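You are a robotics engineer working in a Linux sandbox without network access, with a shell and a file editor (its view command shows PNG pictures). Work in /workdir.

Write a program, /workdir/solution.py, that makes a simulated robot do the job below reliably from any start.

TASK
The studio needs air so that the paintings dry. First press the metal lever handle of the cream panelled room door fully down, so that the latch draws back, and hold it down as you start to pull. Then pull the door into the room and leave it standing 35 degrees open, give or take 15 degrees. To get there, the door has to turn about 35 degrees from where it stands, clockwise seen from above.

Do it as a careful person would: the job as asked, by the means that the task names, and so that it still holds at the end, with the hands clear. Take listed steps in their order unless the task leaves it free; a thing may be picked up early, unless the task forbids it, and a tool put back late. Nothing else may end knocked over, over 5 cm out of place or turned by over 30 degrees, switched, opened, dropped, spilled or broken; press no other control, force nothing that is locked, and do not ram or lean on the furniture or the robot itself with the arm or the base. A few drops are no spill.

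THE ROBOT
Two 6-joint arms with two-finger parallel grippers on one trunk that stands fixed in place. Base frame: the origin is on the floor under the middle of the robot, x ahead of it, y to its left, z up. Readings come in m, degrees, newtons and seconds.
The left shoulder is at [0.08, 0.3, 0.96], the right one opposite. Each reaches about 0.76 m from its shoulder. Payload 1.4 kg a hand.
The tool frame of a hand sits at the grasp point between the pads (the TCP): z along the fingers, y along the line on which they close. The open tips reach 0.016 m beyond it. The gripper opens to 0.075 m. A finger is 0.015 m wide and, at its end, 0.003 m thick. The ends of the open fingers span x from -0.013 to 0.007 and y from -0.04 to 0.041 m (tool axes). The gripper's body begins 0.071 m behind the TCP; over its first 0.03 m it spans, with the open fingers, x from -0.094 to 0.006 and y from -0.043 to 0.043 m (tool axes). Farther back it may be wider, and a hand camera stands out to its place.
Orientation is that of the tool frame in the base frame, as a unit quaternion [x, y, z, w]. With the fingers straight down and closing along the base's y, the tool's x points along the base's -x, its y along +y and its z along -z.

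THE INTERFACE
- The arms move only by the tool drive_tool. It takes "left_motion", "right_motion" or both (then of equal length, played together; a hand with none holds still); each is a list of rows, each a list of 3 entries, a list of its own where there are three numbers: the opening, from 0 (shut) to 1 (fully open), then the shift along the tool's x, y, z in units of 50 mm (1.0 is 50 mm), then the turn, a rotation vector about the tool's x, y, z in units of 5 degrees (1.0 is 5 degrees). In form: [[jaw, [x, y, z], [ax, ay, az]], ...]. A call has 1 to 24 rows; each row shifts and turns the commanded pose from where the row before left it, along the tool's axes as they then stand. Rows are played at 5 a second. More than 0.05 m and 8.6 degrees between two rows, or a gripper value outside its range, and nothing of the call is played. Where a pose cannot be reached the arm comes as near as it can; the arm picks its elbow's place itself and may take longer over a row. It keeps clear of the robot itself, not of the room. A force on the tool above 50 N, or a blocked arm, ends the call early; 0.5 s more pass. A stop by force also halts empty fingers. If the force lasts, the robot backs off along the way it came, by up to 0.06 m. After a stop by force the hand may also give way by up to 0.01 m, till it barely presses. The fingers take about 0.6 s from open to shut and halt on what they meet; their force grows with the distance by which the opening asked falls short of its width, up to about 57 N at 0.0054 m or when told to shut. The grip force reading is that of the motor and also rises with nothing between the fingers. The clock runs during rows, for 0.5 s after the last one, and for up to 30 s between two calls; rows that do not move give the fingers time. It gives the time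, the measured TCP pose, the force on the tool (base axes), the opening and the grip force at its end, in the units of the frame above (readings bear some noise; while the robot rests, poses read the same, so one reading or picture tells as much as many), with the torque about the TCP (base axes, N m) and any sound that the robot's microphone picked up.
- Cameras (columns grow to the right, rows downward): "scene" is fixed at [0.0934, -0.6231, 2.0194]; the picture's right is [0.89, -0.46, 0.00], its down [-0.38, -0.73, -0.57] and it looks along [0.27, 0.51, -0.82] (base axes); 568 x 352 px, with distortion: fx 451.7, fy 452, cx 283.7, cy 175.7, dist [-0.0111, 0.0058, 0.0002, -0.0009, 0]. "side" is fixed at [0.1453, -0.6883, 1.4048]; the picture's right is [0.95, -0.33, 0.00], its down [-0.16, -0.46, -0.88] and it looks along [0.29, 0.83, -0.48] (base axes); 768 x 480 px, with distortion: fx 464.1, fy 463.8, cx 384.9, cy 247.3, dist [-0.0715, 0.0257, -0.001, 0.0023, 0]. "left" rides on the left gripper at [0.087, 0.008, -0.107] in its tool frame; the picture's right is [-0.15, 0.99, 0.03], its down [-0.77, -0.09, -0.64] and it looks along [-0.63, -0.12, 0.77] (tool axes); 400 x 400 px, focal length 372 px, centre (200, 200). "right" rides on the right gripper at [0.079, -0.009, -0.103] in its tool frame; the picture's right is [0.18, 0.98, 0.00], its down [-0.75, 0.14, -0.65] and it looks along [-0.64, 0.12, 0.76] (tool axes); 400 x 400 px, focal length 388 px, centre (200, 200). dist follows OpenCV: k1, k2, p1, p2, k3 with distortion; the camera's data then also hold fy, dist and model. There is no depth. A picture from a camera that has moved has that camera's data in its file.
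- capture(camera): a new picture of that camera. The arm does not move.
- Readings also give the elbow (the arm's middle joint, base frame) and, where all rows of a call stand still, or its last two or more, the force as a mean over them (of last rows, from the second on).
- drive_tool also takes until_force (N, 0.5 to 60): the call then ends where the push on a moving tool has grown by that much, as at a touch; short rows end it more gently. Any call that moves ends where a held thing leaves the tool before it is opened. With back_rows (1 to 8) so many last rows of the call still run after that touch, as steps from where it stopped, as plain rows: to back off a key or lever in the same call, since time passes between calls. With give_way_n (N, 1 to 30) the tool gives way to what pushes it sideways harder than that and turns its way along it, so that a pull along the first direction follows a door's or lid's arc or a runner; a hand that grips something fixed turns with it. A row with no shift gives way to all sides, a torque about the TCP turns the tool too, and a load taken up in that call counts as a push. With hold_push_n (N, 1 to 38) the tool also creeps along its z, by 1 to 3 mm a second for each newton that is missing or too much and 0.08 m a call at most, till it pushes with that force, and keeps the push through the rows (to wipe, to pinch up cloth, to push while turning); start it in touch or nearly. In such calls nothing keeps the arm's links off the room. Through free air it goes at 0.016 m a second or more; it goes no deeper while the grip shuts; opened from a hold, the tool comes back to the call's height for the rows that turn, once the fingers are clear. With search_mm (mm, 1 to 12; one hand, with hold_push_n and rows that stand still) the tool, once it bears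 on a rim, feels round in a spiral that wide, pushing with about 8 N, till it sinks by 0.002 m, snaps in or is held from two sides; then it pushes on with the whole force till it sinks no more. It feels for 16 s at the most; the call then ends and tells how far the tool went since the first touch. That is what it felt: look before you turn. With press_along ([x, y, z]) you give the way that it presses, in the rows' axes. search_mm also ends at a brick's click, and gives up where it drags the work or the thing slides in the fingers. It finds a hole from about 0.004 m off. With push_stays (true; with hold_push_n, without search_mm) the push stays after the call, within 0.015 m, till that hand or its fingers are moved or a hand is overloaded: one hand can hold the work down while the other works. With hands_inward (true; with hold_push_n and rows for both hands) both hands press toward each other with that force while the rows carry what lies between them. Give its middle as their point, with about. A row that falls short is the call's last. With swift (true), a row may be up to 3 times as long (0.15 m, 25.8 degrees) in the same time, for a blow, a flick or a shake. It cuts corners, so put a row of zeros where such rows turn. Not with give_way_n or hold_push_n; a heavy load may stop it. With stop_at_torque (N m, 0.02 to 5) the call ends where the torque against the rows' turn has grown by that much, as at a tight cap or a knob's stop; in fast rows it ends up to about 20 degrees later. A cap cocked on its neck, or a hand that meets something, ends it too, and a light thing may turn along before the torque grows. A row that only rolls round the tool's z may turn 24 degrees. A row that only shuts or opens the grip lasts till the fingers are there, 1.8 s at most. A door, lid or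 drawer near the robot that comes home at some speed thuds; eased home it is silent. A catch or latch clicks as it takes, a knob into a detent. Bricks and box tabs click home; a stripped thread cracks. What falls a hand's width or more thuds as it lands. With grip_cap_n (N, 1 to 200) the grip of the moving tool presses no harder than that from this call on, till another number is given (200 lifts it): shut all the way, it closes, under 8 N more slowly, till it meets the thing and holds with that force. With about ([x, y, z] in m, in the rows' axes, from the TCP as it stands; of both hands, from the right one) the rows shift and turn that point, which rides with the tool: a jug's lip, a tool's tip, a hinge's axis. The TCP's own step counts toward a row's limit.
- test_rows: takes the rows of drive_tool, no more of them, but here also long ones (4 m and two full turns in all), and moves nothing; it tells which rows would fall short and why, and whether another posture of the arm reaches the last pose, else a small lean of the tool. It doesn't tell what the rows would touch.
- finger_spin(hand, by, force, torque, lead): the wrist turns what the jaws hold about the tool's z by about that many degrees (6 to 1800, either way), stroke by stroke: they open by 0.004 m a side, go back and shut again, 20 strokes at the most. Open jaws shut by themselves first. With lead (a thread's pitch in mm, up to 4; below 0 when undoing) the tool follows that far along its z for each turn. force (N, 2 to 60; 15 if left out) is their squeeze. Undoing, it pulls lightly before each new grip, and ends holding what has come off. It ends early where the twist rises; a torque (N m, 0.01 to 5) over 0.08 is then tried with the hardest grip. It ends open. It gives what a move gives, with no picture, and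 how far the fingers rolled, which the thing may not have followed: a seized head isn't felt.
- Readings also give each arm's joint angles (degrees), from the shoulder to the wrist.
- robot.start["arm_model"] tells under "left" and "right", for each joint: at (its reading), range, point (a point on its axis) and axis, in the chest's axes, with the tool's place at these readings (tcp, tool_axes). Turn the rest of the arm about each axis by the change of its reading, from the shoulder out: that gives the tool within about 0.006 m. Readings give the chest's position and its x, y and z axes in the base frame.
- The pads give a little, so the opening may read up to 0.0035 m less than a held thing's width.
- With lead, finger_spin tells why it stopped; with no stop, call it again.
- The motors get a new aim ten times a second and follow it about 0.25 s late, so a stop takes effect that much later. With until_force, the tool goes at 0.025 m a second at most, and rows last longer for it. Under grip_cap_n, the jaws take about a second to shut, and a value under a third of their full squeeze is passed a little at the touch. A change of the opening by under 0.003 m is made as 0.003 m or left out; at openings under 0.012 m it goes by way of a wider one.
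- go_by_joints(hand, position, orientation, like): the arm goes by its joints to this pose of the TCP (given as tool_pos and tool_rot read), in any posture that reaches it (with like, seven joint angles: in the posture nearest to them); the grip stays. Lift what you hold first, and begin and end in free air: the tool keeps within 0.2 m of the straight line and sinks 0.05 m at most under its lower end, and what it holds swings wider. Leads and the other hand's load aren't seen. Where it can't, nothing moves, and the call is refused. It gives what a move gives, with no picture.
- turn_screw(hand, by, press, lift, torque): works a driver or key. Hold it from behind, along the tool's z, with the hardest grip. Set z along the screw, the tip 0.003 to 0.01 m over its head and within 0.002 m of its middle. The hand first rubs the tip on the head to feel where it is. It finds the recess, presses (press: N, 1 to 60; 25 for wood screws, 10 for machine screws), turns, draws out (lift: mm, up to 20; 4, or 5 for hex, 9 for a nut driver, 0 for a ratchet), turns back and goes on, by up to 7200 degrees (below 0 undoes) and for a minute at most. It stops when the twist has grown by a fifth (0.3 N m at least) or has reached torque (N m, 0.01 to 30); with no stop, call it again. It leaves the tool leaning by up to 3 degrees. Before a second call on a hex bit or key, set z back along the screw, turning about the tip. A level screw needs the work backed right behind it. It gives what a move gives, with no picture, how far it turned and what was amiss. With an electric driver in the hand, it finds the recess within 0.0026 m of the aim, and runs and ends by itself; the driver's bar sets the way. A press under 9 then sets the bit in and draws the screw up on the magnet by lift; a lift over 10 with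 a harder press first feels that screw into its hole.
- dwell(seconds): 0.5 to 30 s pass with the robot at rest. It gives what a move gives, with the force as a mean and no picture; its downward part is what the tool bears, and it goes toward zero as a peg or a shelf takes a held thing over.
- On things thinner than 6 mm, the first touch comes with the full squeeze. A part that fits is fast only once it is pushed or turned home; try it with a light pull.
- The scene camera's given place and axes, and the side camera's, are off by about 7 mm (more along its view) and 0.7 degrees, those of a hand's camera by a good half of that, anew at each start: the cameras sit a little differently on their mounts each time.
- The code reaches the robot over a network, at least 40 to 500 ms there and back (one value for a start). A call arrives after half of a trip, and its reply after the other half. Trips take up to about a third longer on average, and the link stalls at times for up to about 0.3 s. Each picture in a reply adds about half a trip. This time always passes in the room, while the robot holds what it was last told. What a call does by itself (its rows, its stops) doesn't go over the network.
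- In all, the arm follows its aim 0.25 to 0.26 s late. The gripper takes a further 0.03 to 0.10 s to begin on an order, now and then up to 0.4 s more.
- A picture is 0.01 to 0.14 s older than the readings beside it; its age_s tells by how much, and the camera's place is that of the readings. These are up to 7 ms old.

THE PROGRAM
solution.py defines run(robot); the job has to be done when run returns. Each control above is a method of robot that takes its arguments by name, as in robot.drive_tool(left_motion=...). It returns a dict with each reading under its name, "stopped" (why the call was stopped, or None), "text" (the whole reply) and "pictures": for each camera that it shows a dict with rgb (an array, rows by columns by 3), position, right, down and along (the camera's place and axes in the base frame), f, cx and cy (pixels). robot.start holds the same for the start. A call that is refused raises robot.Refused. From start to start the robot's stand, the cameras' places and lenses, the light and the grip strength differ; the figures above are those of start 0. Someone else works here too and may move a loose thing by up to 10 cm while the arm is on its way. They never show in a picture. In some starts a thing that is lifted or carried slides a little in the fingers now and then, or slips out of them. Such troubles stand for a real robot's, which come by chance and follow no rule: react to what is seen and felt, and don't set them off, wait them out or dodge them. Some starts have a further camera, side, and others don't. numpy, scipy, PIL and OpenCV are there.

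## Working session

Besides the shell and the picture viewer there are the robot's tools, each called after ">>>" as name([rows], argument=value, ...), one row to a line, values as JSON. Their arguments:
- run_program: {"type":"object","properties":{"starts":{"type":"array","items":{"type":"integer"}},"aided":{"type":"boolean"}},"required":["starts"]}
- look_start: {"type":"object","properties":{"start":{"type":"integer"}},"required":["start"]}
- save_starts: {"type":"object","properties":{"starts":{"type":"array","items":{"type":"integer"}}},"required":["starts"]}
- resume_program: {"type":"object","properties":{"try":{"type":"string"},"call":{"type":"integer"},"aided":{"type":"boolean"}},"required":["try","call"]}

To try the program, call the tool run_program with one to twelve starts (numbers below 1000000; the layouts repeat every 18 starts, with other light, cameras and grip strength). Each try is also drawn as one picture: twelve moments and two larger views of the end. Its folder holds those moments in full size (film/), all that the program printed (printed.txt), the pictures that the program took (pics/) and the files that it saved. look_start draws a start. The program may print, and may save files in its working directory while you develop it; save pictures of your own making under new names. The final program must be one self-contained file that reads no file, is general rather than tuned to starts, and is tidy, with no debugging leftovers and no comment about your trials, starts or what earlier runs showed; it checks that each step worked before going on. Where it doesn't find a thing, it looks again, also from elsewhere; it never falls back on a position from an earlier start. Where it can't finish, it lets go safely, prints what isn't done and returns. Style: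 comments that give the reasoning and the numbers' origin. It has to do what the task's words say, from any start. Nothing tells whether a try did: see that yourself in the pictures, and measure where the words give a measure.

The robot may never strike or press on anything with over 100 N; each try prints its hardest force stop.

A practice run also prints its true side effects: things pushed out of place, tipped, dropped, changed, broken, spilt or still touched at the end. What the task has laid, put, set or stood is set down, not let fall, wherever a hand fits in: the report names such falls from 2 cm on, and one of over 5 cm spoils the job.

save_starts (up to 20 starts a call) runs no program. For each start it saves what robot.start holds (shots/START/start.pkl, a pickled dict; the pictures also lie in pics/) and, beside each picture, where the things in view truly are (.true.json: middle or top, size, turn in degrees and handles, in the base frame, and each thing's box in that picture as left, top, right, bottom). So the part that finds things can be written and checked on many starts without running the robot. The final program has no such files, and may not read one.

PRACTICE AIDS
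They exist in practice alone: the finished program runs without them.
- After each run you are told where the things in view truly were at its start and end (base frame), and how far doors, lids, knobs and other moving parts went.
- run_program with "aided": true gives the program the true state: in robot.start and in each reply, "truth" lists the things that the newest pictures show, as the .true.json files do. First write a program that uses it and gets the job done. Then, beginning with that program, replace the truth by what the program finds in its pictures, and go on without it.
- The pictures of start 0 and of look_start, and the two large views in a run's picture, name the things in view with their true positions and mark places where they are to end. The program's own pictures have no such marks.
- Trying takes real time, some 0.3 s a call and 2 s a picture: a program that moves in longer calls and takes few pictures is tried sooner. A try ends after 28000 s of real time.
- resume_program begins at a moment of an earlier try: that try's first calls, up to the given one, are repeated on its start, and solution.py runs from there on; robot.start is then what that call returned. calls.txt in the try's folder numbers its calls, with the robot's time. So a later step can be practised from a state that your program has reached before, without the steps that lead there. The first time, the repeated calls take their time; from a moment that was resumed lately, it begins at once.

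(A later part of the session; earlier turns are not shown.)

View /workdir/dev/z.png

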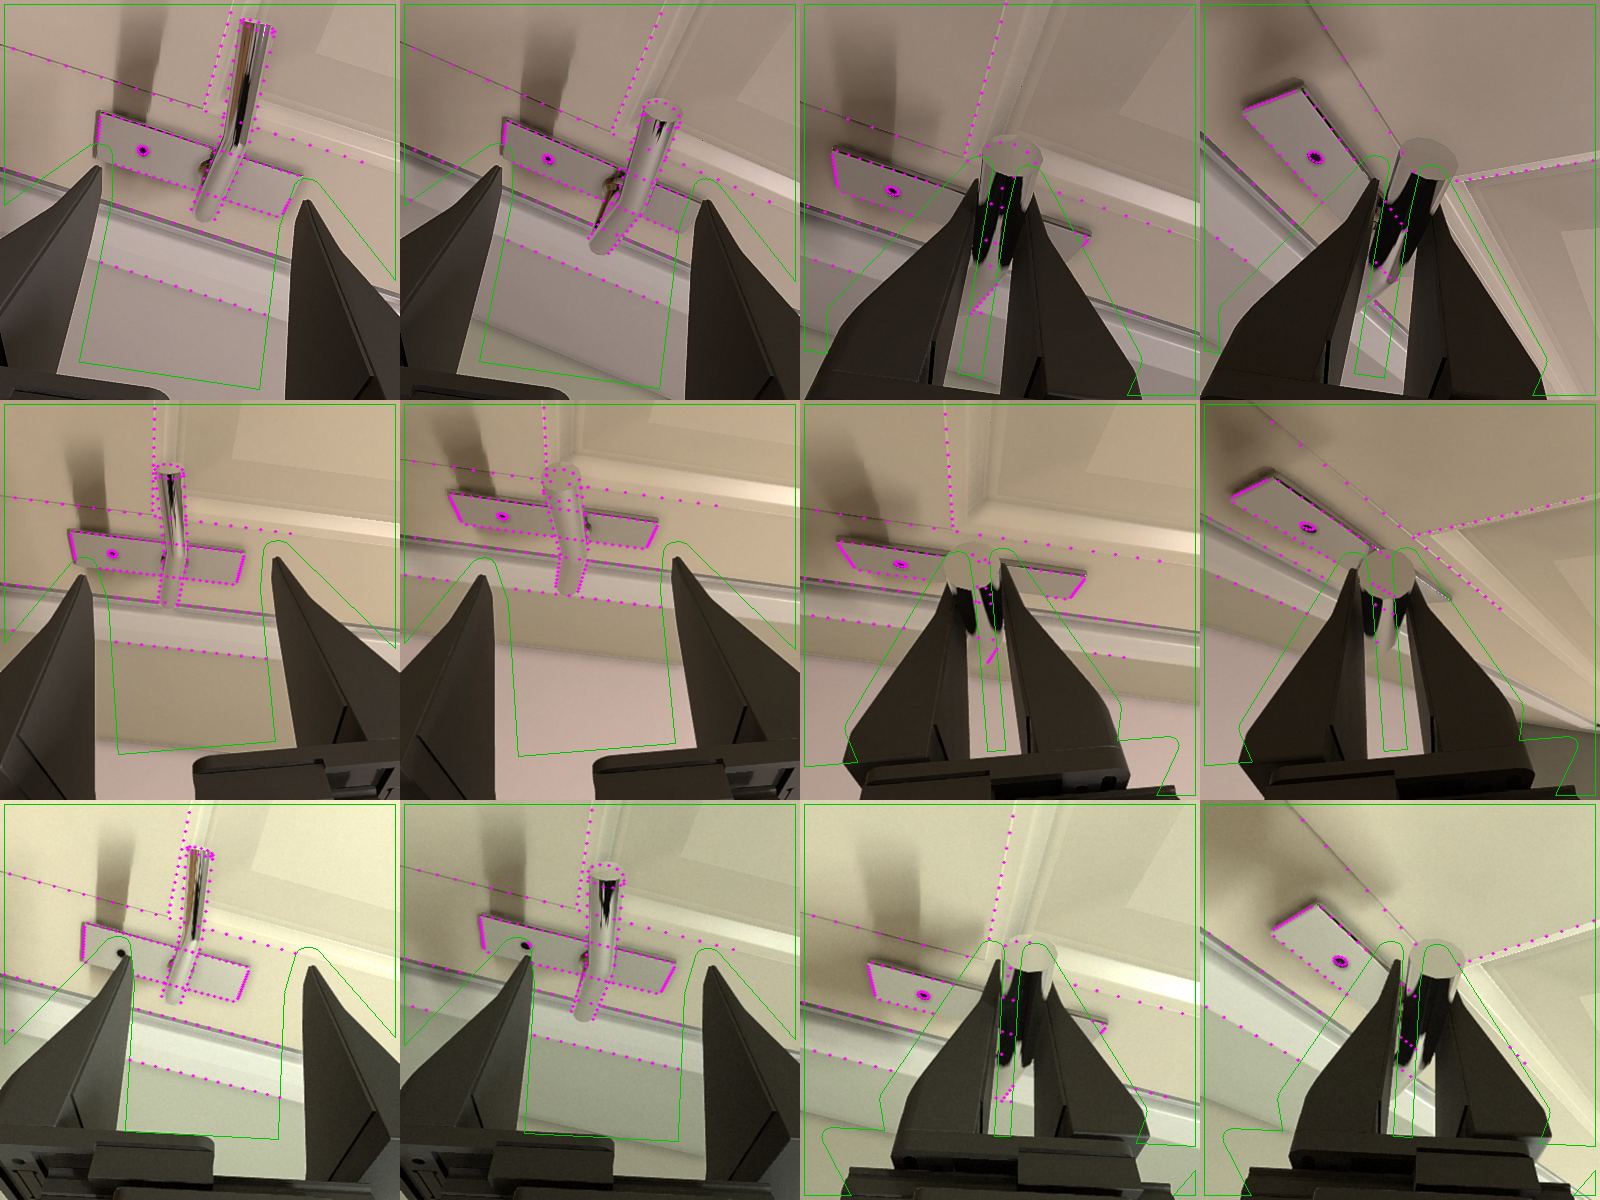

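```bash
cd /workdir && cat dev/main.py
```

```text
"""Press a room door's lever fully down, pull the door 35 degrees open and let go."""
import cv2
import numpy as np
from numpy.linalg import inv, norm
from scipy.spatial.transform import Rotation

GOAL, GOAL_MARGIN = 35.0, 7.0
HOLD_DOWN = 10.0

SPINDLE_HEIGHT = 1.02
HINGE = np.array([-0.72, -0.004, 0.0])
BAR = np.array([[0.0, -0.058, 0.0], [-0.056, -0.058, 0.0035], [-0.116, -0.058, -0.0045]])
BAR_RADIUS = 0.008
LEVER_TRAVEL = 40.0
HOLD = np.array([-0.09, -0.058, -0.001])

X, Y, Z = np.eye(3)


class Setback(Exception):
    """A step did not have its effect."""


# ---------------------------------------------------------------- geometry

def unit(v):
    return v / (norm(v, axis=-1, keepdims=True) + 1e-12)


def rot(vector):
    return Rotation.from_rotvec(vector, degrees=True).as_matrix()


def rotvec(matrix):
    return Rotation.from_matrix(matrix).as_rotvec(degrees=True)


def pose(axes=np.eye(3), at=(0, 0, 0)):
    T = np.zeros(np.broadcast_shapes(np.shape(axes)[:-2], np.shape(at)[:-1]) + (4, 4))
    T[..., :3, :3], T[..., :3, 3], T[..., 3, 3] = axes, at, 1
    return T


def turn_about(point, vector):
    R = rot(vector)
    return pose(R, point - R @ point)


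def swung(angle):
    return turn_about(HINGE, np.multiply.outer(angle, -Z))


def pressed(angle):
    return pose(rot(np.multiply.outer(angle, -Y)))


def backed(hand, distance):
    return hand @ pose(at=-distance * Z)


def on_bar(slant, dip, depth):
    z = rot(-dip * X) @ rot(-slant * Z) @ Y
    y = unit(np.cross(z, BAR[2] - BAR[1]))
    return pose(np.array([np.cross(y, z), y, z]).T, HOLD + depth * z)


# ---------------------------------------------------------------- seeing

def line(a, b, count, radius=0.0):
    a, b = np.array(a, float), np.array(b, float)
    return [[*(a + s * (b - a)), *unit(b - a), r]
            for s in (np.arange(count) + 0.5) / count for r in ((radius, -radius) if radius else (0,))]


def ring(centre, u, v, radius, count):
    return [[*(centre + radius * (np.cos(a) * u + np.sin(a) * v)), *(np.cos(a) * v - np.sin(a) * u), 0]
            for a in np.arange(count) * 2 * np.pi / count]


def upright(x, y, low, high, count):
    return line([x, y, low], [x, y, high], count)


def level(y, z, left, right, count):
    return line([left, y, z], [right, y, z], count)


def plate(n):
    return (upright(-0.02, -0.0045, -0.09, 0.06, 3 * n) + upright(0.02, -0.0045, -0.09, 0.06, 3 * n)
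            + level(-0.0045, -0.09, -0.017, 0.017, n + n // 2) + level(-0.0045, 0.06, -0.017, 0.017, n + n // 2))


def lever(n):
    return line(BAR[0], BAR[1], n, BAR_RADIUS) + line(BAR[1], BAR[2], n, BAR_RADIUS)


HANDLE_FAR = plate(6) + lever(9) + line(-0.025 * Y, BAR[0], 4, BAR_RADIUS)
LEAF_FAR = (HANDLE_FAR + upright(0.063, 0, -0.95, 0.45, 35) + level(0, -1.014, -0.7, 0.05, 36)
            + [row for x in (-0.043, -0.275, -0.375, -0.604)
               for row in upright(x, 0, -0.76, -0.22, 8) + upright(x, 0, 0, 0.45, 7)]
            + [row for z in (-0.021, -0.204)
               for row in level(0, z, -0.27, -0.05, 8) + level(0, z, -0.6, -0.38, 8)])
FRAME_FAR = (upright(0.123, -0.0145, -0.95, 0.45, 35) + upright(-0.718, 0, -0.95, 0.45, 35)
             + upright(-0.777, -0.0145, -0.95, 0.45, 25)
             + level(-0.02, -1.014, 0.15, 0.44, 12) + level(-0.02, -1.014, -1.3, -0.8, 12))
LEAF_NEAR = (plate(8) + ring(np.array([0, -0.0045, -0.0555]), X, Z, 0.0036, 12)
             + upright(0.063, 0, -0.2, 0.15, 28) + upright(-0.043, 0, -0.2, 0.1, 24)
             + level(0, -0.021, -0.2, -0.045, 24))
LEVER_NEAR = lever(9) + ring(BAR[2], Y, Z, BAR_RADIUS, 12)
FRAME_NEAR = upright(0.123, -0.0145, -0.25, 0.15, 28)


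class View:
    BINS = 12

    def __init__(self, picture):
        self.lens = picture
        axes = np.array([picture["right"], picture["down"], picture["along"]]).T
        self.pose = pose(Rotation.from_matrix(axes).as_matrix(), picture["position"])
        rgb = np.asarray(picture["rgb"], np.float32)
        self.image = cv2.GaussianBlur(np.log(rgb + 0.15 * float(np.percentile(rgb, 75)) + 1), (0, 0), 0.7)
        self.free = np.zeros(rgb.shape[:2], np.uint8)
        self.free[4:-4, 4:-4] = 1

    def pixels(self, points):
        x, y = (np.clip(points[..., k] / np.maximum(points[..., 2], 1e-3), -1.5, 1.5) for k in (0, 1))
        lens = self.lens
        if lens.get("dist") is not None:
            k1, k2, p1, p2, k3 = map(float, lens["dist"])
            r2 = x * x + y * y
            s = 1 + r2 * (k1 + r2 * (k2 + r2 * k3)) + 2 * (p1 * y + p2 * x)
            x, y = x * s + p2 * r2, y * s + p1 * r2
        return np.stack([lens["f"] * x + lens["cx"], lens.get("fy", lens["f"]) * y + lens["cy"]], -1) - 0.5

    def hide(self, points):
        hull = cv2.convexHull(self.pixels(points).astype(np.int32))
        cv2.fillConvexPoly(self.free, hull, 0)
        cv2.polylines(self.free, [hull], True, 0, 16)

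    def cells(self, uv):
        rows, columns = self.free.shape
        return (np.clip(uv[..., 1] + 0.5, 0, rows - 1).astype(int), np.clip(uv[..., 0] + 0.5, 0, columns - 1).astype(int))

    def outline(self, edges, placed):
        axes = placed[:, :3, :3].transpose(0, 2, 1)
        points, along = edges[:, :3] @ axes + placed[:, None, :3, 3], edges[:, 3:6] @ axes
        rod = edges[:, 6] != 0
        points[:, rod] += edges[rod, 6:] * unit(np.cross(along[:, rod], points[:, rod]))
        uv = self.pixels(points)
        return uv, unit(self.pixels(points + 0.002 * along) - uv)

    def rough_scores(self, edges, placed, slack):
        gx, gy = (cv2.Sobel(self.image, -1, *d, scale=1 / 8) for d in ((1, 0), (0, 1)))
        a, b = (cv2.GaussianBlur(m.sum(2), (0, 0), 1.5) for m in (gy * gy - gx * gx, -2 * gx * gy))
        energy, double_angle = np.hypot(a, b), np.arctan2(b, a)
        strength = energy / (energy + 0.015 ** 2) * self.free
        disc = cv2.getStructuringElement(cv2.MORPH_ELLIPSE, (slack | 1, slack | 1))
        maps = np.array([cv2.GaussianBlur(cv2.dilate(
            strength * np.exp(8 * (np.cos(double_angle - 2 * np.pi * k / self.BINS) - 1)), disc), (0, 0), slack / 2)
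            for k in range(self.BINS)])
        maps -= maps.mean(0)
        scores = []
        for batch in np.array_split(placed.astype(np.float32), len(placed) // 200 + 1):
            uv, along = self.outline(edges.astype(np.float32), batch)
            k = np.round(np.arctan2(along[..., 1], along[..., 0]) * self.BINS / np.pi).astype(int) % self.BINS
            scores.append(maps[(k, *self.cells(uv))].sum(1))
        return np.concatenate(scores)

    def nearest_edges(self, uv, along, spread):
        across = along[:, ::-1] * [1, -1]
        s = np.arange(-np.ceil(2.5 * spread) - 1, np.ceil(2.5 * spread) + 1.1, 0.5)
        grid = (uv[:, None, None] + s[:, None, None] * across[:, None, None]
                + np.arange(-3, 4)[:, None] * along[:, None, None])
        patch = cv2.remap(self.image, grid.reshape(len(uv), -1, 2).astype(np.float32), None, cv2.INTER_LINEAR,
                          borderMode=cv2.BORDER_REPLICATE).reshape(len(uv), len(s), 7, 3)
        profile = patch.mean(2)
        step = norm(profile[:, 2:] - profile[:, :-2], axis=2)
        skew = norm(np.diff(patch[:, 1:-1, ::3], axis=2), axis=3).mean(2) / 3
        s = s[1:-1]
        peak = np.pad((step[:, 1:-1] >= step[:, 2:]) & (step[:, 1:-1] > step[:, :-2]), ((0, 0), (1, 1)))
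        clear = step ** 4 / (step ** 4 + 0.014 ** 4 + (2.5 * skew) ** 4)
        votes = peak * clear * np.exp(-0.5 * (s / spread) ** 2)
        pull = votes * np.sqrt(step)
        return across, pull @ s / (pull.sum(1) + 1e-9), votes.max(1) * self.free[self.cells(uv)]

    def refine(self, edges, place, x, mean, doubt):
        nudges = np.vstack([np.zeros(len(x)), 1e-4 * np.diag(doubt)])
        for spread in (5, 4, 3, 3, 2, 2, 1.5, 1.5, 1.5):
            uv, along = self.outline(edges, place(x + nudges))
            across, miss, weight = self.nearest_edges(uv[0], along[0], spread)
            J = ((uv[1:] - uv[0]) * across).sum(2) / 1e-4
            JW = J * weight / (2 * spread ** 2)
            x = x + doubt * np.linalg.solve(JW @ J.T + np.eye(len(x)), JW @ miss - (x - mean) / doubt)
        return weight.sum() - 0.5 * norm((x - mean) / doubt) ** 2, x

    def share(self, edges, placed):
        uv, along = self.outline(np.array(edges), placed[None])
        in_view = self.free[self.cells(uv[0])].sum()
        return self.nearest_edges(uv[0], along[0], 1.5)[2].sum() / max(in_view, len(edges) / 3)

    def match(self, edges, place, guesses, mean, doubt, slack):
        edges = np.array(edges)
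        best = guesses[np.argsort(-self.rough_scores(edges, place(guesses), slack))[:16]]
        fits = [self.refine(edges, place, x, np.array(mean), np.array(doubt)) for x in best]
        x = max(fits, key=lambda fit: fit[0])[1]
        return x, self.share(edges, place(x))


def find_door(picture, tilt):
    view = View(picture)

    def door(x):
        return pose(rot(x[..., 3:4] * Z), x[..., :3])

    def place(x):
        return inv(view.pose) @ turn_about(view.pose[:3, 3], x[..., 4:5] * X + x[..., 5:6] * Y) @ door(x)

    mean = np.array([0.75, 0, SPINDLE_HEIGHT, -70, 0, 0])
    guesses = mean + np.random.default_rng(0).uniform(-1, 1, (150000, 6)) * [0.22, 0.4, 0, 60, 0, 0]
    eye = inv(place(guesses))[:, :3, 3]
    guesses = guesses[(eye[:, 1] < -0.3) & (eye[:, 1] < -0.45 * np.abs(eye[:, 0]))]
    x, share = view.match(LEAF_FAR + FRAME_FAR, place, guesses, mean, [0.3, 0.3, 0.01, 90, tilt, tilt], 5)
    return door(x), place(x), min(share, view.share(HANDLE_FAR, place(x)))


def see_swing(picture, door_in_camera):
    x, share = View(picture).match(LEAF_FAR, lambda x: door_in_camera @ swung(x[..., 0]),
                                   np.arange(0, 70, 0.25)[:, None], [0], [180], 3)
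    return x[0], share


def see_hand(picture, read, opening, expected, edges, doubt):
    view = View(picture)
    tool = inv(view.pose) @ read
    for sign in (1, -1):
        finger = (FINGER + opening / 2 * Y) * [1, sign, 1]
        view.hide(finger @ tool[:3, :3].T + tool[:3, 3])
    view.hide(PALM @ tool[:3, :3].T + tool[:3, 3])

    def hand(x):
        return pressed(x[..., 6]) @ expected @ pose(rot(x[..., 3:6]), x[..., :3])

    guesses = np.random.default_rng(0).normal(size=(30000, 7)) * doubt
    x, share = view.match(edges, lambda x: tool @ inv(hand(x)), guesses, np.zeros(7), doubt, 7)
    return hand(x), x[6], share


FINGER = np.array([[0.007, 0, 0.016], [0.007, 0.003, 0.016], [-0.013, 0, 0.016], [-0.094, 0, -0.06],
                   [0.006, 0, -0.071], [0.006, 0.025, -0.055], [-0.094, 0.025, -0.071]])
PALM = np.array([[x, y, -0.066] for x in (-0.094, 0.006) for y in (-0.043, 0.043)])


# ---------------------------------------------------------------- the arms

class Arm:
    JOINTS = [0, 1, 3, 4, 5, 6]
    LOW = np.array([-40, -75, 19, -82, 45, -112])
    HIGH = np.array([100, 110, 171, 82, 135, 112])
    TUCKED = np.array([35, -8, 103, 85, 90, 0])
    PARKED = np.array([80, -8, 103, 85, 90, 0])

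    def __init__(self, robot, side):
        self.robot, self.side = robot, side
        model = robot.start["arm_model"][side]
        chest = np.array(robot.start["chest position"])
        self.zero = np.array(model["at"])[self.JOINTS]
        self.points = np.array(model["point"])[self.JOINTS] + chest
        self.axes = unit(np.array(model["axis"])[self.JOINTS])
        self.tool = pose(Rotation.from_matrix(np.transpose(model["tool_axes"])).as_matrix(), model["tcp"] + chest)
        self.gripping = np.array([25, 50, 80, -30, 90, 90 if side == "right" else -90])
        self.note(robot.start)
        self.command = self.pose

    def note(self, reply):
        side = self.side
        self.pose = pose(Rotation.from_quat(reply[side + "_tool_rot"]).as_matrix(), reply[side + "_tool_pos"])
        self.joints = np.array(reply[side + "_joint angles"])[self.JOINTS]
        self.opening = reply[side + "_opening"]

    def forward(self, joints):
        T, axes, points = np.eye(4), [], []
        for point, axis, R in zip(self.points, self.axes, rot(self.axes * (joints - self.zero)[:, None])):
            T = T @ pose(R, point - R @ point)
            axes.append(T[:3, :3] @ axis)
            points.append(T[:3, :3] @ point + T[:3, 3])
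        T = T @ self.tool
        return T, np.hstack([np.radians(np.cross(axes, T[:3, 3] - points)), axes]).T

    def solve(self, goal):
        scale = np.array([1, 1, 1, 0.0035, 0.0035, 0.0035])

        def miss(joints):
            T, J = self.forward(joints)
            return scale * np.r_[goal[:3, 3] - T[:3, 3], rotvec(goal[:3, :3] @ T[:3, :3].T)], scale[:, None] * J

        joints, damping = self.gripping, 1e-6
        error, J = miss(joints)
        for _ in range(30):
            if norm(error) < 2e-4:
                return joints
            step = np.linalg.solve(J.T @ J + damping * np.eye(6), J.T @ error)
            trial = np.clip(joints + step * min(1, 25 / np.abs(step).max()), self.LOW, self.HIGH)
            new_error, new_J = miss(trial)
            if norm(new_error) < norm(error):
                joints, error, J, damping = trial, new_error, new_J, damping / 4
            else:
                damping *= 8
        return None

    def reaches(self, *poses):
        return all(self.solve(p) is not None for p in poses)

    def move(self, path, jaw, step=0.015, turn=4.0):
        rows = []
        for goal in path:
            begin = self.command
            rest = inv(begin) @ goal
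            shift, twist = rest[:3, 3], rotvec(rest[:3, :3])
            count = max(1, int(np.ceil(max(norm(shift) / step, norm(twist) / turn))))
            for part in np.arange(1, count + 1) / count:
                ahead = begin @ pose(rot(part * twist), part * shift)
                row = inv(self.command) @ ahead
                rows.append([jaw, (row[:3, 3] / 0.05).tolist(), (rotvec(row[:3, :3]) / 5).tolist()])
                self.command = ahead
        for first in range(0, len(rows), 24):
            self.settle(self.robot.drive_tool(**{self.side + "_motion": rows[first:first + 24]}))

    def settle(self, reply):
        self.note(reply)
        if reply["stopped"]:
            self.command = self.pose
            raise Setback(f"the {self.side} arm was stopped: {reply['stopped']}")

    def swing_to(self, *postures):
        path, last = [], self.joints
        for posture in postures:
            count = int(np.abs(posture - last).max() / 4.5) + 2
            path += [self.forward(joints)[0] for joints in np.linspace(last, posture, count)[1:]]
            last = posture
        self.move(path, 1, step=0.04, turn=8)

    def go_to(self, goal):
        joints = self.solve(goal)
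        if joints is None:
            raise Setback("a pose in front of the lever is out of reach")
        self.swing_to(joints)
        self.settle(self.robot.go_by_joints(
            hand=self.side, position=goal[:3, 3].tolist(), like=np.insert(joints, 2, 0).tolist(),
            orientation=Rotation.from_matrix(goal[:3, :3]).as_quat().tolist()))
        self.command = goal


# ---------------------------------------------------------------- the job

LEAD, LEAD_STEP, LEAD_MOST = 12.0, 6.0, 42.0
DROP = 0.0015
CLEAR = 0.08


class Hold:
    def __init__(self, hand, depth, angle, swivel):
        self.hand, self.depth, self.angle, self.swivel = hand, depth, angle, swivel

    def at(self, angle, down=0.0, lead=0.0):
        swivel = turn_about(-self.depth * Z, self.swivel * (angle - self.angle) * Y)
        return swung(angle) @ pose(at=-DROP * lead * Z) @ pressed(down) @ self.hand @ swivel @ pose(rot(-lead * Z))


class Job:
    def __init__(self, robot):
        self.robot = robot
        self.arms = [Arm(robot, "right"), Arm(robot, "left")]
        self.arm = self.door = self.watch = self.hold = None
        self.angle = 0.0
        self.bias = np.eye(4)
        self.at_lever = False
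        self.down = 0.0

    def picture(self, camera):
        return self.robot.capture(camera=camera)["pictures"][camera]

    def find(self):
        for camera in ("scene", "side"):
            if camera in self.robot.start["pictures"]:
                door, in_camera, share = find_door(self.robot.start["pictures"][camera], 0.4)
                if share > 0.47:
                    self.door, self.watch = door, (camera, in_camera)
                    return
        raise Setback("the door was not found")

    def aim(self, hand):
        return self.door @ swung(self.angle) @ hand @ self.bias

    def plan(self, arm):
        for depth in np.arange(0.015, -0.006, -0.002):
            for slant in (15, 20, 25, 30, 10, 35, 0, 40):
                for dip in (6, 3, 10):
                    hold = Hold(on_bar(slant, dip, depth) @ self.bias, depth, self.angle, 0)
                    if not arm.reaches(self.door @ hold.at(self.angle, LEVER_TRAVEL, LEAD + LEAD_STEP),
                                       self.door @ hold.at(self.angle)):
                        continue
                    for hold.swivel in np.arange(0.2, 1.3, 0.2):
                        end = self.door @ hold.at(GOAL)
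                        if arm.reaches(backed(end, CLEAR), end, self.door @ hold.at(HOLD_DOWN, LEVER_TRAVEL, LEAD)):
                            return slant, dip, hold
        return None

    def choose_arm(self):
        def skew(arm):
            lines = [HOLD - (inv(self.door @ swung(a)) @ np.r_[arm.points[0], 1])[:3] for a in (0.0, GOAL)]
            return max(abs(np.arctan2(x, y)) for x, y, _ in lines)

        for arm in sorted(self.arms, key=skew):
            if self.plan(arm):
                self.arm = arm
                return
        raise Setback("neither arm reaches the lever")

    def park_other_arm(self):
        other, = (arm for arm in self.arms if arm is not self.arm)
        other.swing_to(Arm.TUCKED, Arm.PARKED)
        if np.abs(other.joints - Arm.PARKED).max() > 10:
            raise Setback("the other arm is still in the door's way")

    def look(self, doubt):
        arm, leaf = self.arm, self.door @ swung(self.angle)
        edges = LEAF_NEAR + LEVER_NEAR + (FRAME_NEAR if self.angle < 0.5 else [])
        hand, _, share = see_hand(self.picture(arm.side), arm.pose, arm.opening, inv(leaf) @ arm.pose @ inv(self.bias),
                                  edges, np.r_[np.repeat(doubt, 3), 0.01])
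        if share < 0.4:
            return None
        seen = leaf @ hand
        self.bias = pose(seen[:3, :3].T @ arm.pose[:3, :3])
        self.door = pose(at=arm.pose[:3, 3] - seen[:3, 3]) @ self.door
        return hand

    def replan(self):
        plan = self.plan(self.arm)
        if plan is None:
            raise Setback("the lever is out of reach")
        return plan

    def grasp(self):
        arm = self.arm
        slant, dip, _ = self.replan()
        for turn, distance in ((20, 0.10), (10, 0.09), (25, 0.14)):
            arm.go_to(self.aim(backed(on_bar(slant - turn, dip, 0), distance)))
            if self.look([0.012, 2.5]) is not None:
                break
        else:
            raise Setback("the hand's camera does not find the handle")
        slant, dip, _ = self.replan()
        arm.move([self.aim(on_bar(slant, dip, -0.05))], 1)
        self.look([0.005, 1.5])
        slant, dip, plan = self.replan()
        self.at_lever = True
        arm.move([self.aim(on_bar(slant, dip, d)) for d in (-0.04, plan.depth)], 1, step=0.008)
        arm.move([arm.command] * 2, 0)
        if not 0.011 < arm.opening < 0.024:
            raise Setback("the fingers did not shut on the bar")
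        self.look([0.005, 2.0])
        self.hold = Hold(inv(self.door @ swung(self.angle)) @ arm.pose, plan.depth, self.angle, plan.swivel)

    def felt_down(self):
        hand = inv(self.door @ swung(self.angle)) @ self.arm.pose
        return np.degrees(np.arctan2(-hand[0, 1], hand[2, 1]) - np.arctan2(-self.hold.hand[0, 1], self.hold.hand[2, 1]))

    def carry(self, *states, step=0.015):
        self.arm.move([self.door @ self.hold.at(*state) for state in states], 0, step=step, turn=5)
        if self.arm.opening < 0.011:
            self.hold = None
            raise Setback("the bar slipped out of the fingers")

    def press(self):
        self.carry(*np.linspace((self.angle, 0, 0), (self.angle, LEVER_TRAVEL, LEAD), 17)[1:])
        for lead in np.arange(LEAD + LEAD_STEP, LEAD_MOST + 1, LEAD_STEP):
            before = self.felt_down()
            self.carry((self.angle, LEVER_TRAVEL, lead))
            if self.felt_down() - before < 2:
                if before < 36:
                    break
                return lead
        raise Setback("the lever did not go down to its stop")

    def pull(self, lead):
        self.carry(*[(a, LEVER_TRAVEL, lead) for a in (self.angle + 1, self.angle + 2)], step=0.004)
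        self.carry(*[(a, LEVER_TRAVEL, lead) for a in np.linspace(self.angle + 3, HOLD_DOWN, 8)])
        self.angle = HOLD_DOWN
        self.carry(*np.linspace((HOLD_DOWN, LEVER_TRAVEL, lead), (HOLD_DOWN, 0, 0), 17)[1:])
        ease = (1 - np.cos(np.linspace(0, np.pi, 25)[1:])) / 2
        self.carry(*[(a,) for a in self.angle + (GOAL - self.angle) * ease], step=0.03)
        self.angle = GOAL

    def let_go(self):
        arm = self.arm
        arm.move([arm.command], 1)
        arm.move([backed(arm.command, CLEAR)], 1, step=0.01)

    def do(self):
        self.find()
        self.choose_arm()
        self.park_other_arm()
        self.grasp()
        self.pull(self.press())
        self.let_go()
        print(see_swing(self.picture(self.watch[0]), self.watch[1]))
        self.look([0.012, 2.5])


def run(robot):
    Job(robot).do()
```

```bash
cd /workdir && cat dev/wrap.py && ls . dev && ls -dt */ | head -20
```

```text
# ======== development wrapper ========
import pickle as _pk, time as _time
np.set_printoptions(precision=1, suppress=True, linewidth=200)
_run, _see_hand, _LOG, _SEEN = run, see_hand, [], []
_truth = {}
def see_hand(*a):
    out = _see_hand(*a)
    _SEEN.append((a, out, dict(_truth)))
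    d = inv(a[3]) @ out[0]
    print('  see: tcp', out[0][:3, 3] * 1e3, 'vs expected', d[:3, 3] * 1e3, rotvec(d[:3, :3]), 'share', np.round(out[-1], 2))
    return out
_plan = Job.plan
def _plan2(self, arm):
    t = _time.process_time(); p = _plan(self, arm)
    print('  plan', arm.side, p and (p[0], p[1], round(float(p[2].depth), 3), round(float(p[2].swivel), 1)), '%.1fs' % (_time.process_time() - t))
    return p
Job.plan = _plan2
_settle = Arm.settle
def _settle2(self, r):
    import sys
    self.note(r); s = self.side
    f = sys._getframe(1); names = []
    while f: names.append(f.f_code.co_name); f = f.f_back
    names = [n for n in names if n in Job.__dict__ and n not in ('carry', 'do')]
    _truth.update({t['name']: t.get('now') for t in r.get('truth', [])})
    print(names[:1], r['t'], 'err', 1e3 * (self.pose[:3, 3] - self.command[:3, 3]), rotvec(self.command[:3, :3].T @ self.pose[:3, :3]), 'q', np.round(self.joints).astype(int), 'F', r[s + '_ft_force'], 'M %.2f' % norm(r[s + '_wrist_torque']), 'o', self.opening, r[s + '_grasp_force'], list(_truth.values()),
          [l for l in r['text'].split('\n') if 'short' in l or 'sound' in l or 'stop' in l or 'heard' in l] or '')
    _settle(self, r)
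Arm.settle = _settle2
_carry = Job.carry
def _carry2(self, *states, **k):
    _carry(self, *states, **k)
    print('      state', np.array(states[-1]), 'felt %.1f' % self.felt_down())
    if 'truth' in self.robot.start and len(states[-1]) > 1 and states[-1][0] == 0:
        _LOG.append((self.picture(self.arm.side), self.arm.pose, self.arm.opening, dict(_truth), self.felt_down()))
Job.carry = _carry2
def run(robot):
    try:
        _run(robot)
    finally:
        _pk.dump((_SEEN, _LOG), open('seen.pkl', 'wb'))
.:
dev
pics
runs
shots
solution.py
start0

dev:
ba0.py
ba1.pkl
ba1.py
crop.png
exp1.py
hand.png
handviews.pkl
kin.py
m_scene0.png
m_scene1.png
m_side0.png
m_side1.png
main.py
mont.py
o1.txt
o2.txt
reach.py
rect.png
showlog.py
sweep.py
t_plan.py
t_plan2.py
t_press.py
t_scene.py
truth.py
vis.py
wrap.py
z.png
dev/
runs/
shots/
pics/
start0/
```

```bash
cd /workdir && ls -t runs | head; d=$(ls -dt runs/* | head -1); ls $d; for x in $(ls -dt runs/* | head -3); do echo == $x; cat $x/printed.txt | cut -c1-260; done
```

```text
005_start11
005_start7
005_start1
004_start4
003_start0
calls.txt
film
film.png
pics
printed.txt
seen.pkl
solution.py
== runs/005_start11
  plan right (15, 6, 0.015, 0.8) 0.0s
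['park_other_arm'] 8.9 err [ 0.9  2.1 -1. ] [ 0.3  0.2 -0.3] q [ 80  -8 104  85  90   0] F [-0.5, 4.6, -4.0] M 0.08 o 0.0752 0.0 [-0.0, 0.0] 
  plan right (15, 6, 0.015, 0.8) 0.0s
['grasp'] 14.2 err [ 0.3 -4.8  1.8] [ 0.7 -0.6 -0.2] q [ 16  35  92 -29  59  79] F [0.2, -0.9, 0.8] M 0.15 o 0.0752 0.1 [-0.0, 0.0] 
['grasp'] 15.2 err [ 0.  -3.1  0.8] [ 0.6 -0.4 -0.2] q [ 16  35  92 -30  59  79] F [-6.4, -2.9, 1.2] M 0.05 o 0.0752 0.0 [-0.0, 0.0] 
  see: tcp [ -94.7 -168.    17.6] vs expected [15.4  8.5 -8.4] [-1.1 -0.5 -3.3] share 0.75
  plan right (15, 6, 0.015, 0.8) 0.0s
['grasp'] 18.4 err [-1.  -2.6  4.1] [-0.3 -0.  -0.4] q [ 25  41  85 -29  87  83] F [-6.6, -3.3, 0.7] M 0.13 o 0.0752 0.1 [-0.0, 0.0] 
  see: tcp [-101.8 -107.6    8.5] vs expected [0.3 0.5 0.8] [-0.5  1.   0.4] share 0.7
  plan right (15, 6, 0.015, 0.8) 0.0s
['grasp'] 22.4 err [-1.  -2.8  6.2] [-0.8  0.2 -0.1] q [ 25  57  56 -17  88  83] F [-8.0, -5.7, 0.1] M 0.08 o 0.0752 0.1 [-0.0, 0.0] 
['grasp'] 24.0 err [-1.  -3.  -1.7] [ 0.9 -0.2 -0. ] q [ 25  57  56 -16  89  83] F [-7.7, -3.4, 0.7] M 0.30 o 0.0148 50.5 [-0.0, -0.0] 
  see: tcp [-84.6 -45.5  -4.5] vs expected [ 0.3 -0.2  0.9] [0.5 0.2 0.3] share 0.78
['press'] 29.6 err [-2.2  3.3 18.8] [-0.6 -0.4 10.5] q [ 25  64  62 -41  90  44] F [-7.5, -4.4, 4.4] M 1.98 o 0.0152 50.7 [40.0, 0.0] 
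      state [ 0. 40. 12.] felt 41.7
['press'] 31.3 err [-2.   3.8 28. ] [-1.1 -1.2 14.7] q [ 25  65  62 -42  90  42] F [-1.0, -3.4, 2.7] M 2.59 o 0.016 50.5 [40.0, 0.0] 
      state [ 0. 40. 18.] felt 43.5
['pull'] 33.8 err [ 1.8  6.2 28.3] [-1.9 -2.9 14.6] q [ 25  60  71 -48  92  42] F [7.0, 1.2, 0.7] M 2.38 o 0.016 51.1 [40.0, 1.6] 
      state [ 2. 40. 18.] felt 43.7
['pull'] 36.2 err [ 8.   2.7 27.9] [ 1.4 -6.9 13.7] q [ 26  42 104 -60 101  40] F [5.5, 7.5, -0.2] M 2.53 o 0.0164 51.3 [40.0, 9.2] 
      state [10. 40. 18.] felt 42.5
['pull'] 40.3 err [ 4.1 -2.2 -1. ] [-0.3 -2.   0.4] q [ 25  33 101 -35  92  85] F [1.8, 2.3, -0.3] M 0.49 o 0.0148 51.3 [-0.0, 9.6] ['heard: thud']
      state [10.  0.  0.] felt -0.4
['pull'] 45.9 err [ 8.8 -6.4 -0.7] [-0.1 -2.8 -0.2] q [ 42 -25 162 -35 114  92] F [6.6, 7.5, -0.2] M 1.01 o 0.0152 51.0 [-0.0, 33.4] 
      state [35.] felt -4.2
['let_go'] 47.4 err [ 3.4 -1.4  3.1] [-0.5 -0.6 -0.2] q [ 42 -26 162 -35 113  92] F [2.9, 1.2, 0.5] M 0.09 o 0.0748 0.1 [-0.0, 33.4] 
['let_go'] 49.8 err [0.4 0.5 3.3] [-0.4  0.2 -0.1] q [ 57 -58 166  -6 126  95] F [2.7, -0.6, -0.1] M 0.09 o 0.0748 0.2 [-0.0, 33.4] 
(np.float64(33.35932067291777), np.float64(0.7179062150035279))
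  see: tcp [ -85.1 -142.3   17.1] vs expected [ 13.6   3.  -18.2] [ 0.2 -1.8  1.6] share 0.71
== runs/005_start7
  plan left (30, 6, 0.007, 0.4) 0.6s
['park_other_arm'] 8.8 err [-0.3  0.4  0.2] [-0.2 -0.1 -0. ] q [ 80  -8 103  85  90   0] F [2.2, 0.8, 0.7] M 0.02 o 0.075 0.0 [-0.0, 0.0] 
  plan left (30, 6, 0.007, 0.4) 0.6s
['grasp'] 14.1 err [-2.1  4.1  3.8] [ 0.2  0.1 -0.5] q [ 34  46  74 -24 119 -78] F [-0.9, 1.3, 0.6] M 0.11 o 0.075 0.0 [-0.0, 0.0] 
['grasp'] 15.2 err [-0.6  2.2  3.9] [ 0.1 -0.1 -0.4] q [ 34  47  73 -24 119 -78] F [-5.9, 4.2, 1.9] M 0.07 o 0.075 0.1 [-0.0, 0.0] 
  see: tcp [-118.5 -153.3   11.4] vs expected [ 9.3 -0.2  1.7] [-1.   1.  -1.8] share 0.71
  plan left (30, 6, 0.005, 0.4) 0.7s
['grasp'] 19.6 err [-3.3 -0.7  7.1] [-0.5  0.  -0.2] q [ 26  50  68 -23  89 -80] F [-0.8, -0.7, 0.5] M 0.19 o 0.075 0.1 [-0.0, 0.0] 
  see: tcp [-112.1 -105.     9.6] vs expected [-2.1 -1.4  0.8] [-0.2 -0.2  0. ] share 0.68
  plan left (30, 6, 0.007, 0.4) 0.6s
['grasp'] 24.1 err [-1.2 -0.5  7.6] [-0.3 -0.1 -0.1] q [ 26  75  21   0  89 -80] F [-6.3, 2.1, 1.1] M 0.06 o 0.075 0.0 [-0.0, 0.0] 
['grasp'] 25.7 err [-1.1 -1.1  1.4] [ 0.2 -0.2 -0.1] q [ 26  75  22  -1  89 -80] F [0.0, -0.2, 2.2] M 0.32 o 0.0156 51.9 [-0.0, -0.0] 
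  see: tcp [-85.7 -52.2   0. ] vs expected [0.5 0.5 0.7] [0.7 0.1 0.4] share 0.75
['press'] 31.4 err [-0.1  0.2 18.1] [ 0.9 -1.1  8.5] q [ 26  86  26 -37  90 -42] F [-9.3, 4.2, 4.4] M 1.43 o 0.0161 52.0 [39.2, 0.1] 
      state [ 0. 40. 12.] felt 42.7
['press'] 33.3 err [-1.2 -0.2 25.8] [ 0.2 -2.5  9.9] q [ 26  87  26 -39  90 -38] F [-4.5, 1.6, 4.3] M 1.71 o 0.0177 52.0 [40.0, 0.2] 
      state [ 0. 40. 18.] felt 47.2
['press'] 35.3 err [-0.  -0.3 34.3] [ 0.2 -3.6 11. ] q [ 26  89  23 -39  89 -33] F [4.7, -3.4, 2.5] M 2.00 o 0.0199 51.4 [40.0, 0.1] 
      state [ 0. 40. 24.] felt 51.8
['press'] 37.2 err [ 0.6 -0.5 41.9] [ 0.4 -4.6 12.3] q [ 25  90  21 -39  89 -28] F [-3.9, 1.6, 5.2] M 2.14 o 0.0223 52.1 [40.0, 0.1] 
      state [ 0. 40. 30.] felt 56.2
['press'] 39.1 err [-0.3 -0.5 50.1] [ 1.2 -5.7 13.4] q [ 25  91  20 -40  88 -23] F [-5.5, 1.2, 7.6] M 2.39 o 0.0248 51.6 [40.0, 0.1] 
      state [ 0. 40. 36.] felt 60.6
['press'] 41.0 err [-2.3 -1.1 60.8] [ 2.8 -8.4 13.9] q [ 24  92  19 -44  86 -17] F [3.9, -2.6, 2.7] M 2.46 o 0.0274 52.0 [40.0, 0.2] 
      state [ 0. 40. 42.] felt 65.4
Traceback (most recent call last):
  File "solution.py", line 552, in run
    _run(robot)
    ~~~~^^^^^^^
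  File "solution.py", line 511, in run
    Job(robot).do()
    ~~~~~~~~~~~~~^^
  File "solution.py", line 504, in do
    self.pull(self.press())
              ~~~~~~~~~~^^
  File "solution.py", line 483, in press
    raise Setback("the lever did not go down to its stop")
<run_path>.Setback: the lever did not go down to its stop
== runs/005_start1
  plan right (20, 3, -0.003, 0.8) 1.2s
['park_other_arm'] 9.6 err [-0.6  3.1 -1. ] [-0.   0.2 -0.1] q [ 80  -9 104  85  90   0] F [0.6, 3.9, -3.0] M 0.04 o 0.075 0.0 [-0.0, 0.0] 
  plan right (20, 3, -0.003, 0.8) 1.3s
['grasp'] 15.6 err [-1.2 -3.1  2.1] [ 0.3 -0.4 -0.1] q [ 15  51  71 -29  63  81] F [-5.5, -1.8, 2.5] M 0.12 o 0.075 0.1 [-0.0, 0.0] 
['grasp'] 16.4 err [-0.2 -3.   3.4] [ 0.1 -0.5 -0.2] q [ 15  52  70 -29  63  81] F [-6.7, -2.5, 0.4] M 0.07 o 0.075 0.1 [-0.0, 0.0] 
  see: tcp [ -71.2 -140.8   -4.7] vs expected [-14.9 -13.5  20.1] [ 3.  -2.5  1.9] share 0.77
  plan right (20, 6, 0.015, 0.6) 0.0s
['grasp'] 19.3 err [  0.6  -0.8 -14. ] [1.  0.5 0.2] q [ 24  51  72 -28  89  78] F [-5.5, -2.1, -2.1] M 0.13 o 0.075 0.0 [-0.0, 0.0] 
  see: tcp [-106.4 -108.3  -13.9] vs expected [-0.3 -4.2 -2.9] [ 0.3  0.8 -1.6] share 0.69
  plan right (20, 3, 0.015, 0.8) 0.0s
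['grasp'] 23.0 err [-4.7  4.2  8.9] [-1.   0.6 -0.3] q [ 25  75  25 -11  90  80] F [-8.8, -2.9, -0.1] M 0.10 o 0.075 0.0 [-0.0, 0.0] 
['grasp'] 24.5 err [-2.5  2.9  6. ] [-0.7  0.4 -0.3] q [ 25  76  23 -10  90  80] F [-7.4, -3.0, 0.8] M 0.19 o 0.0156 50.1 [-0.0, -0.0] 
  see: tcp [-84.1 -51.2  -0.3] vs expected [-5.9 -5.8 -5.2] [ 1.2 -0.7  0.4] share 0.76
['press'] 29.6 err [-2.8  2.1 17.1] [ 0.2 -0.9  8.5] q [ 24  83  26 -32  85  39] F [-11.4, -5.6, 4.2] M 1.48 o 0.016 50.0 [40.0, 0.0] 
      state [ 0. 40. 12.] felt 43.3
['press'] 31.0 err [-2.9  2.1 25. ] [-0.6 -2.1 10.5] q [ 24  83  27 -34  85  35] F [-9.5, -5.5, 4.2] M 1.76 o 0.0179 50.0 [40.0, 0.0] 
      state [ 0. 40. 18.] felt 47.5
['press'] 32.4 err [-2.5  1.9 33.6] [-0.5 -3.1 11.3] q [ 24  83  28 -36  86  30] F [4.5, 0.0, 2.9] M 2.03 o 0.0202 49.9 [40.0, 0.0] 
      state [ 0. 40. 24.] felt 52.4
['press'] 33.9 err [-2.4  2.  42.2] [-0.4 -4.1 12.6] q [ 24  84  28 -37  86  26] F [2.9, 0.2, 2.8] M 2.22 o 0.0226 49.7 [40.0, 0.0] 
      state [ 0. 40. 30.] felt 57.0
['press'] 35.3 err [-1.5  0.8 51.2] [ 0.2 -5.7 13.2] q [ 25  84  28 -39  87  20] F [-0.1, -2.0, 4.8] M 2.37 o 0.0257 50.4 [40.0, -0.0] 
      state [ 0. 40. 36.] felt 62.1
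['press'] 36.6 err [-1.7  0.5 60.3] [ 1.3 -7.7 15.1] q [ 25  85  27 -42  88  16] F [-6.9, -4.5, 5.3] M 2.62 o 0.0277 50.3 [40.0, -0.0] 
      state [ 0. 40. 42.] felt 65.9
Traceback (most recent call last):
  File "solution.py", line 552, in run
    _run(robot)
    ~~~~^^^^^^^
  File "solution.py", line 511, in run
    Job(robot).do()
    ~~~~~~~~~~~~~^^
  File "solution.py", line 504, in do
    self.pull(self.press())
              ~~~~~~~~~~^^
  File "solution.py", line 483, in press
    raise Setback("the lever did not go down to its stop")
<run_path>.Setback: the lever did not go down to its stop
```

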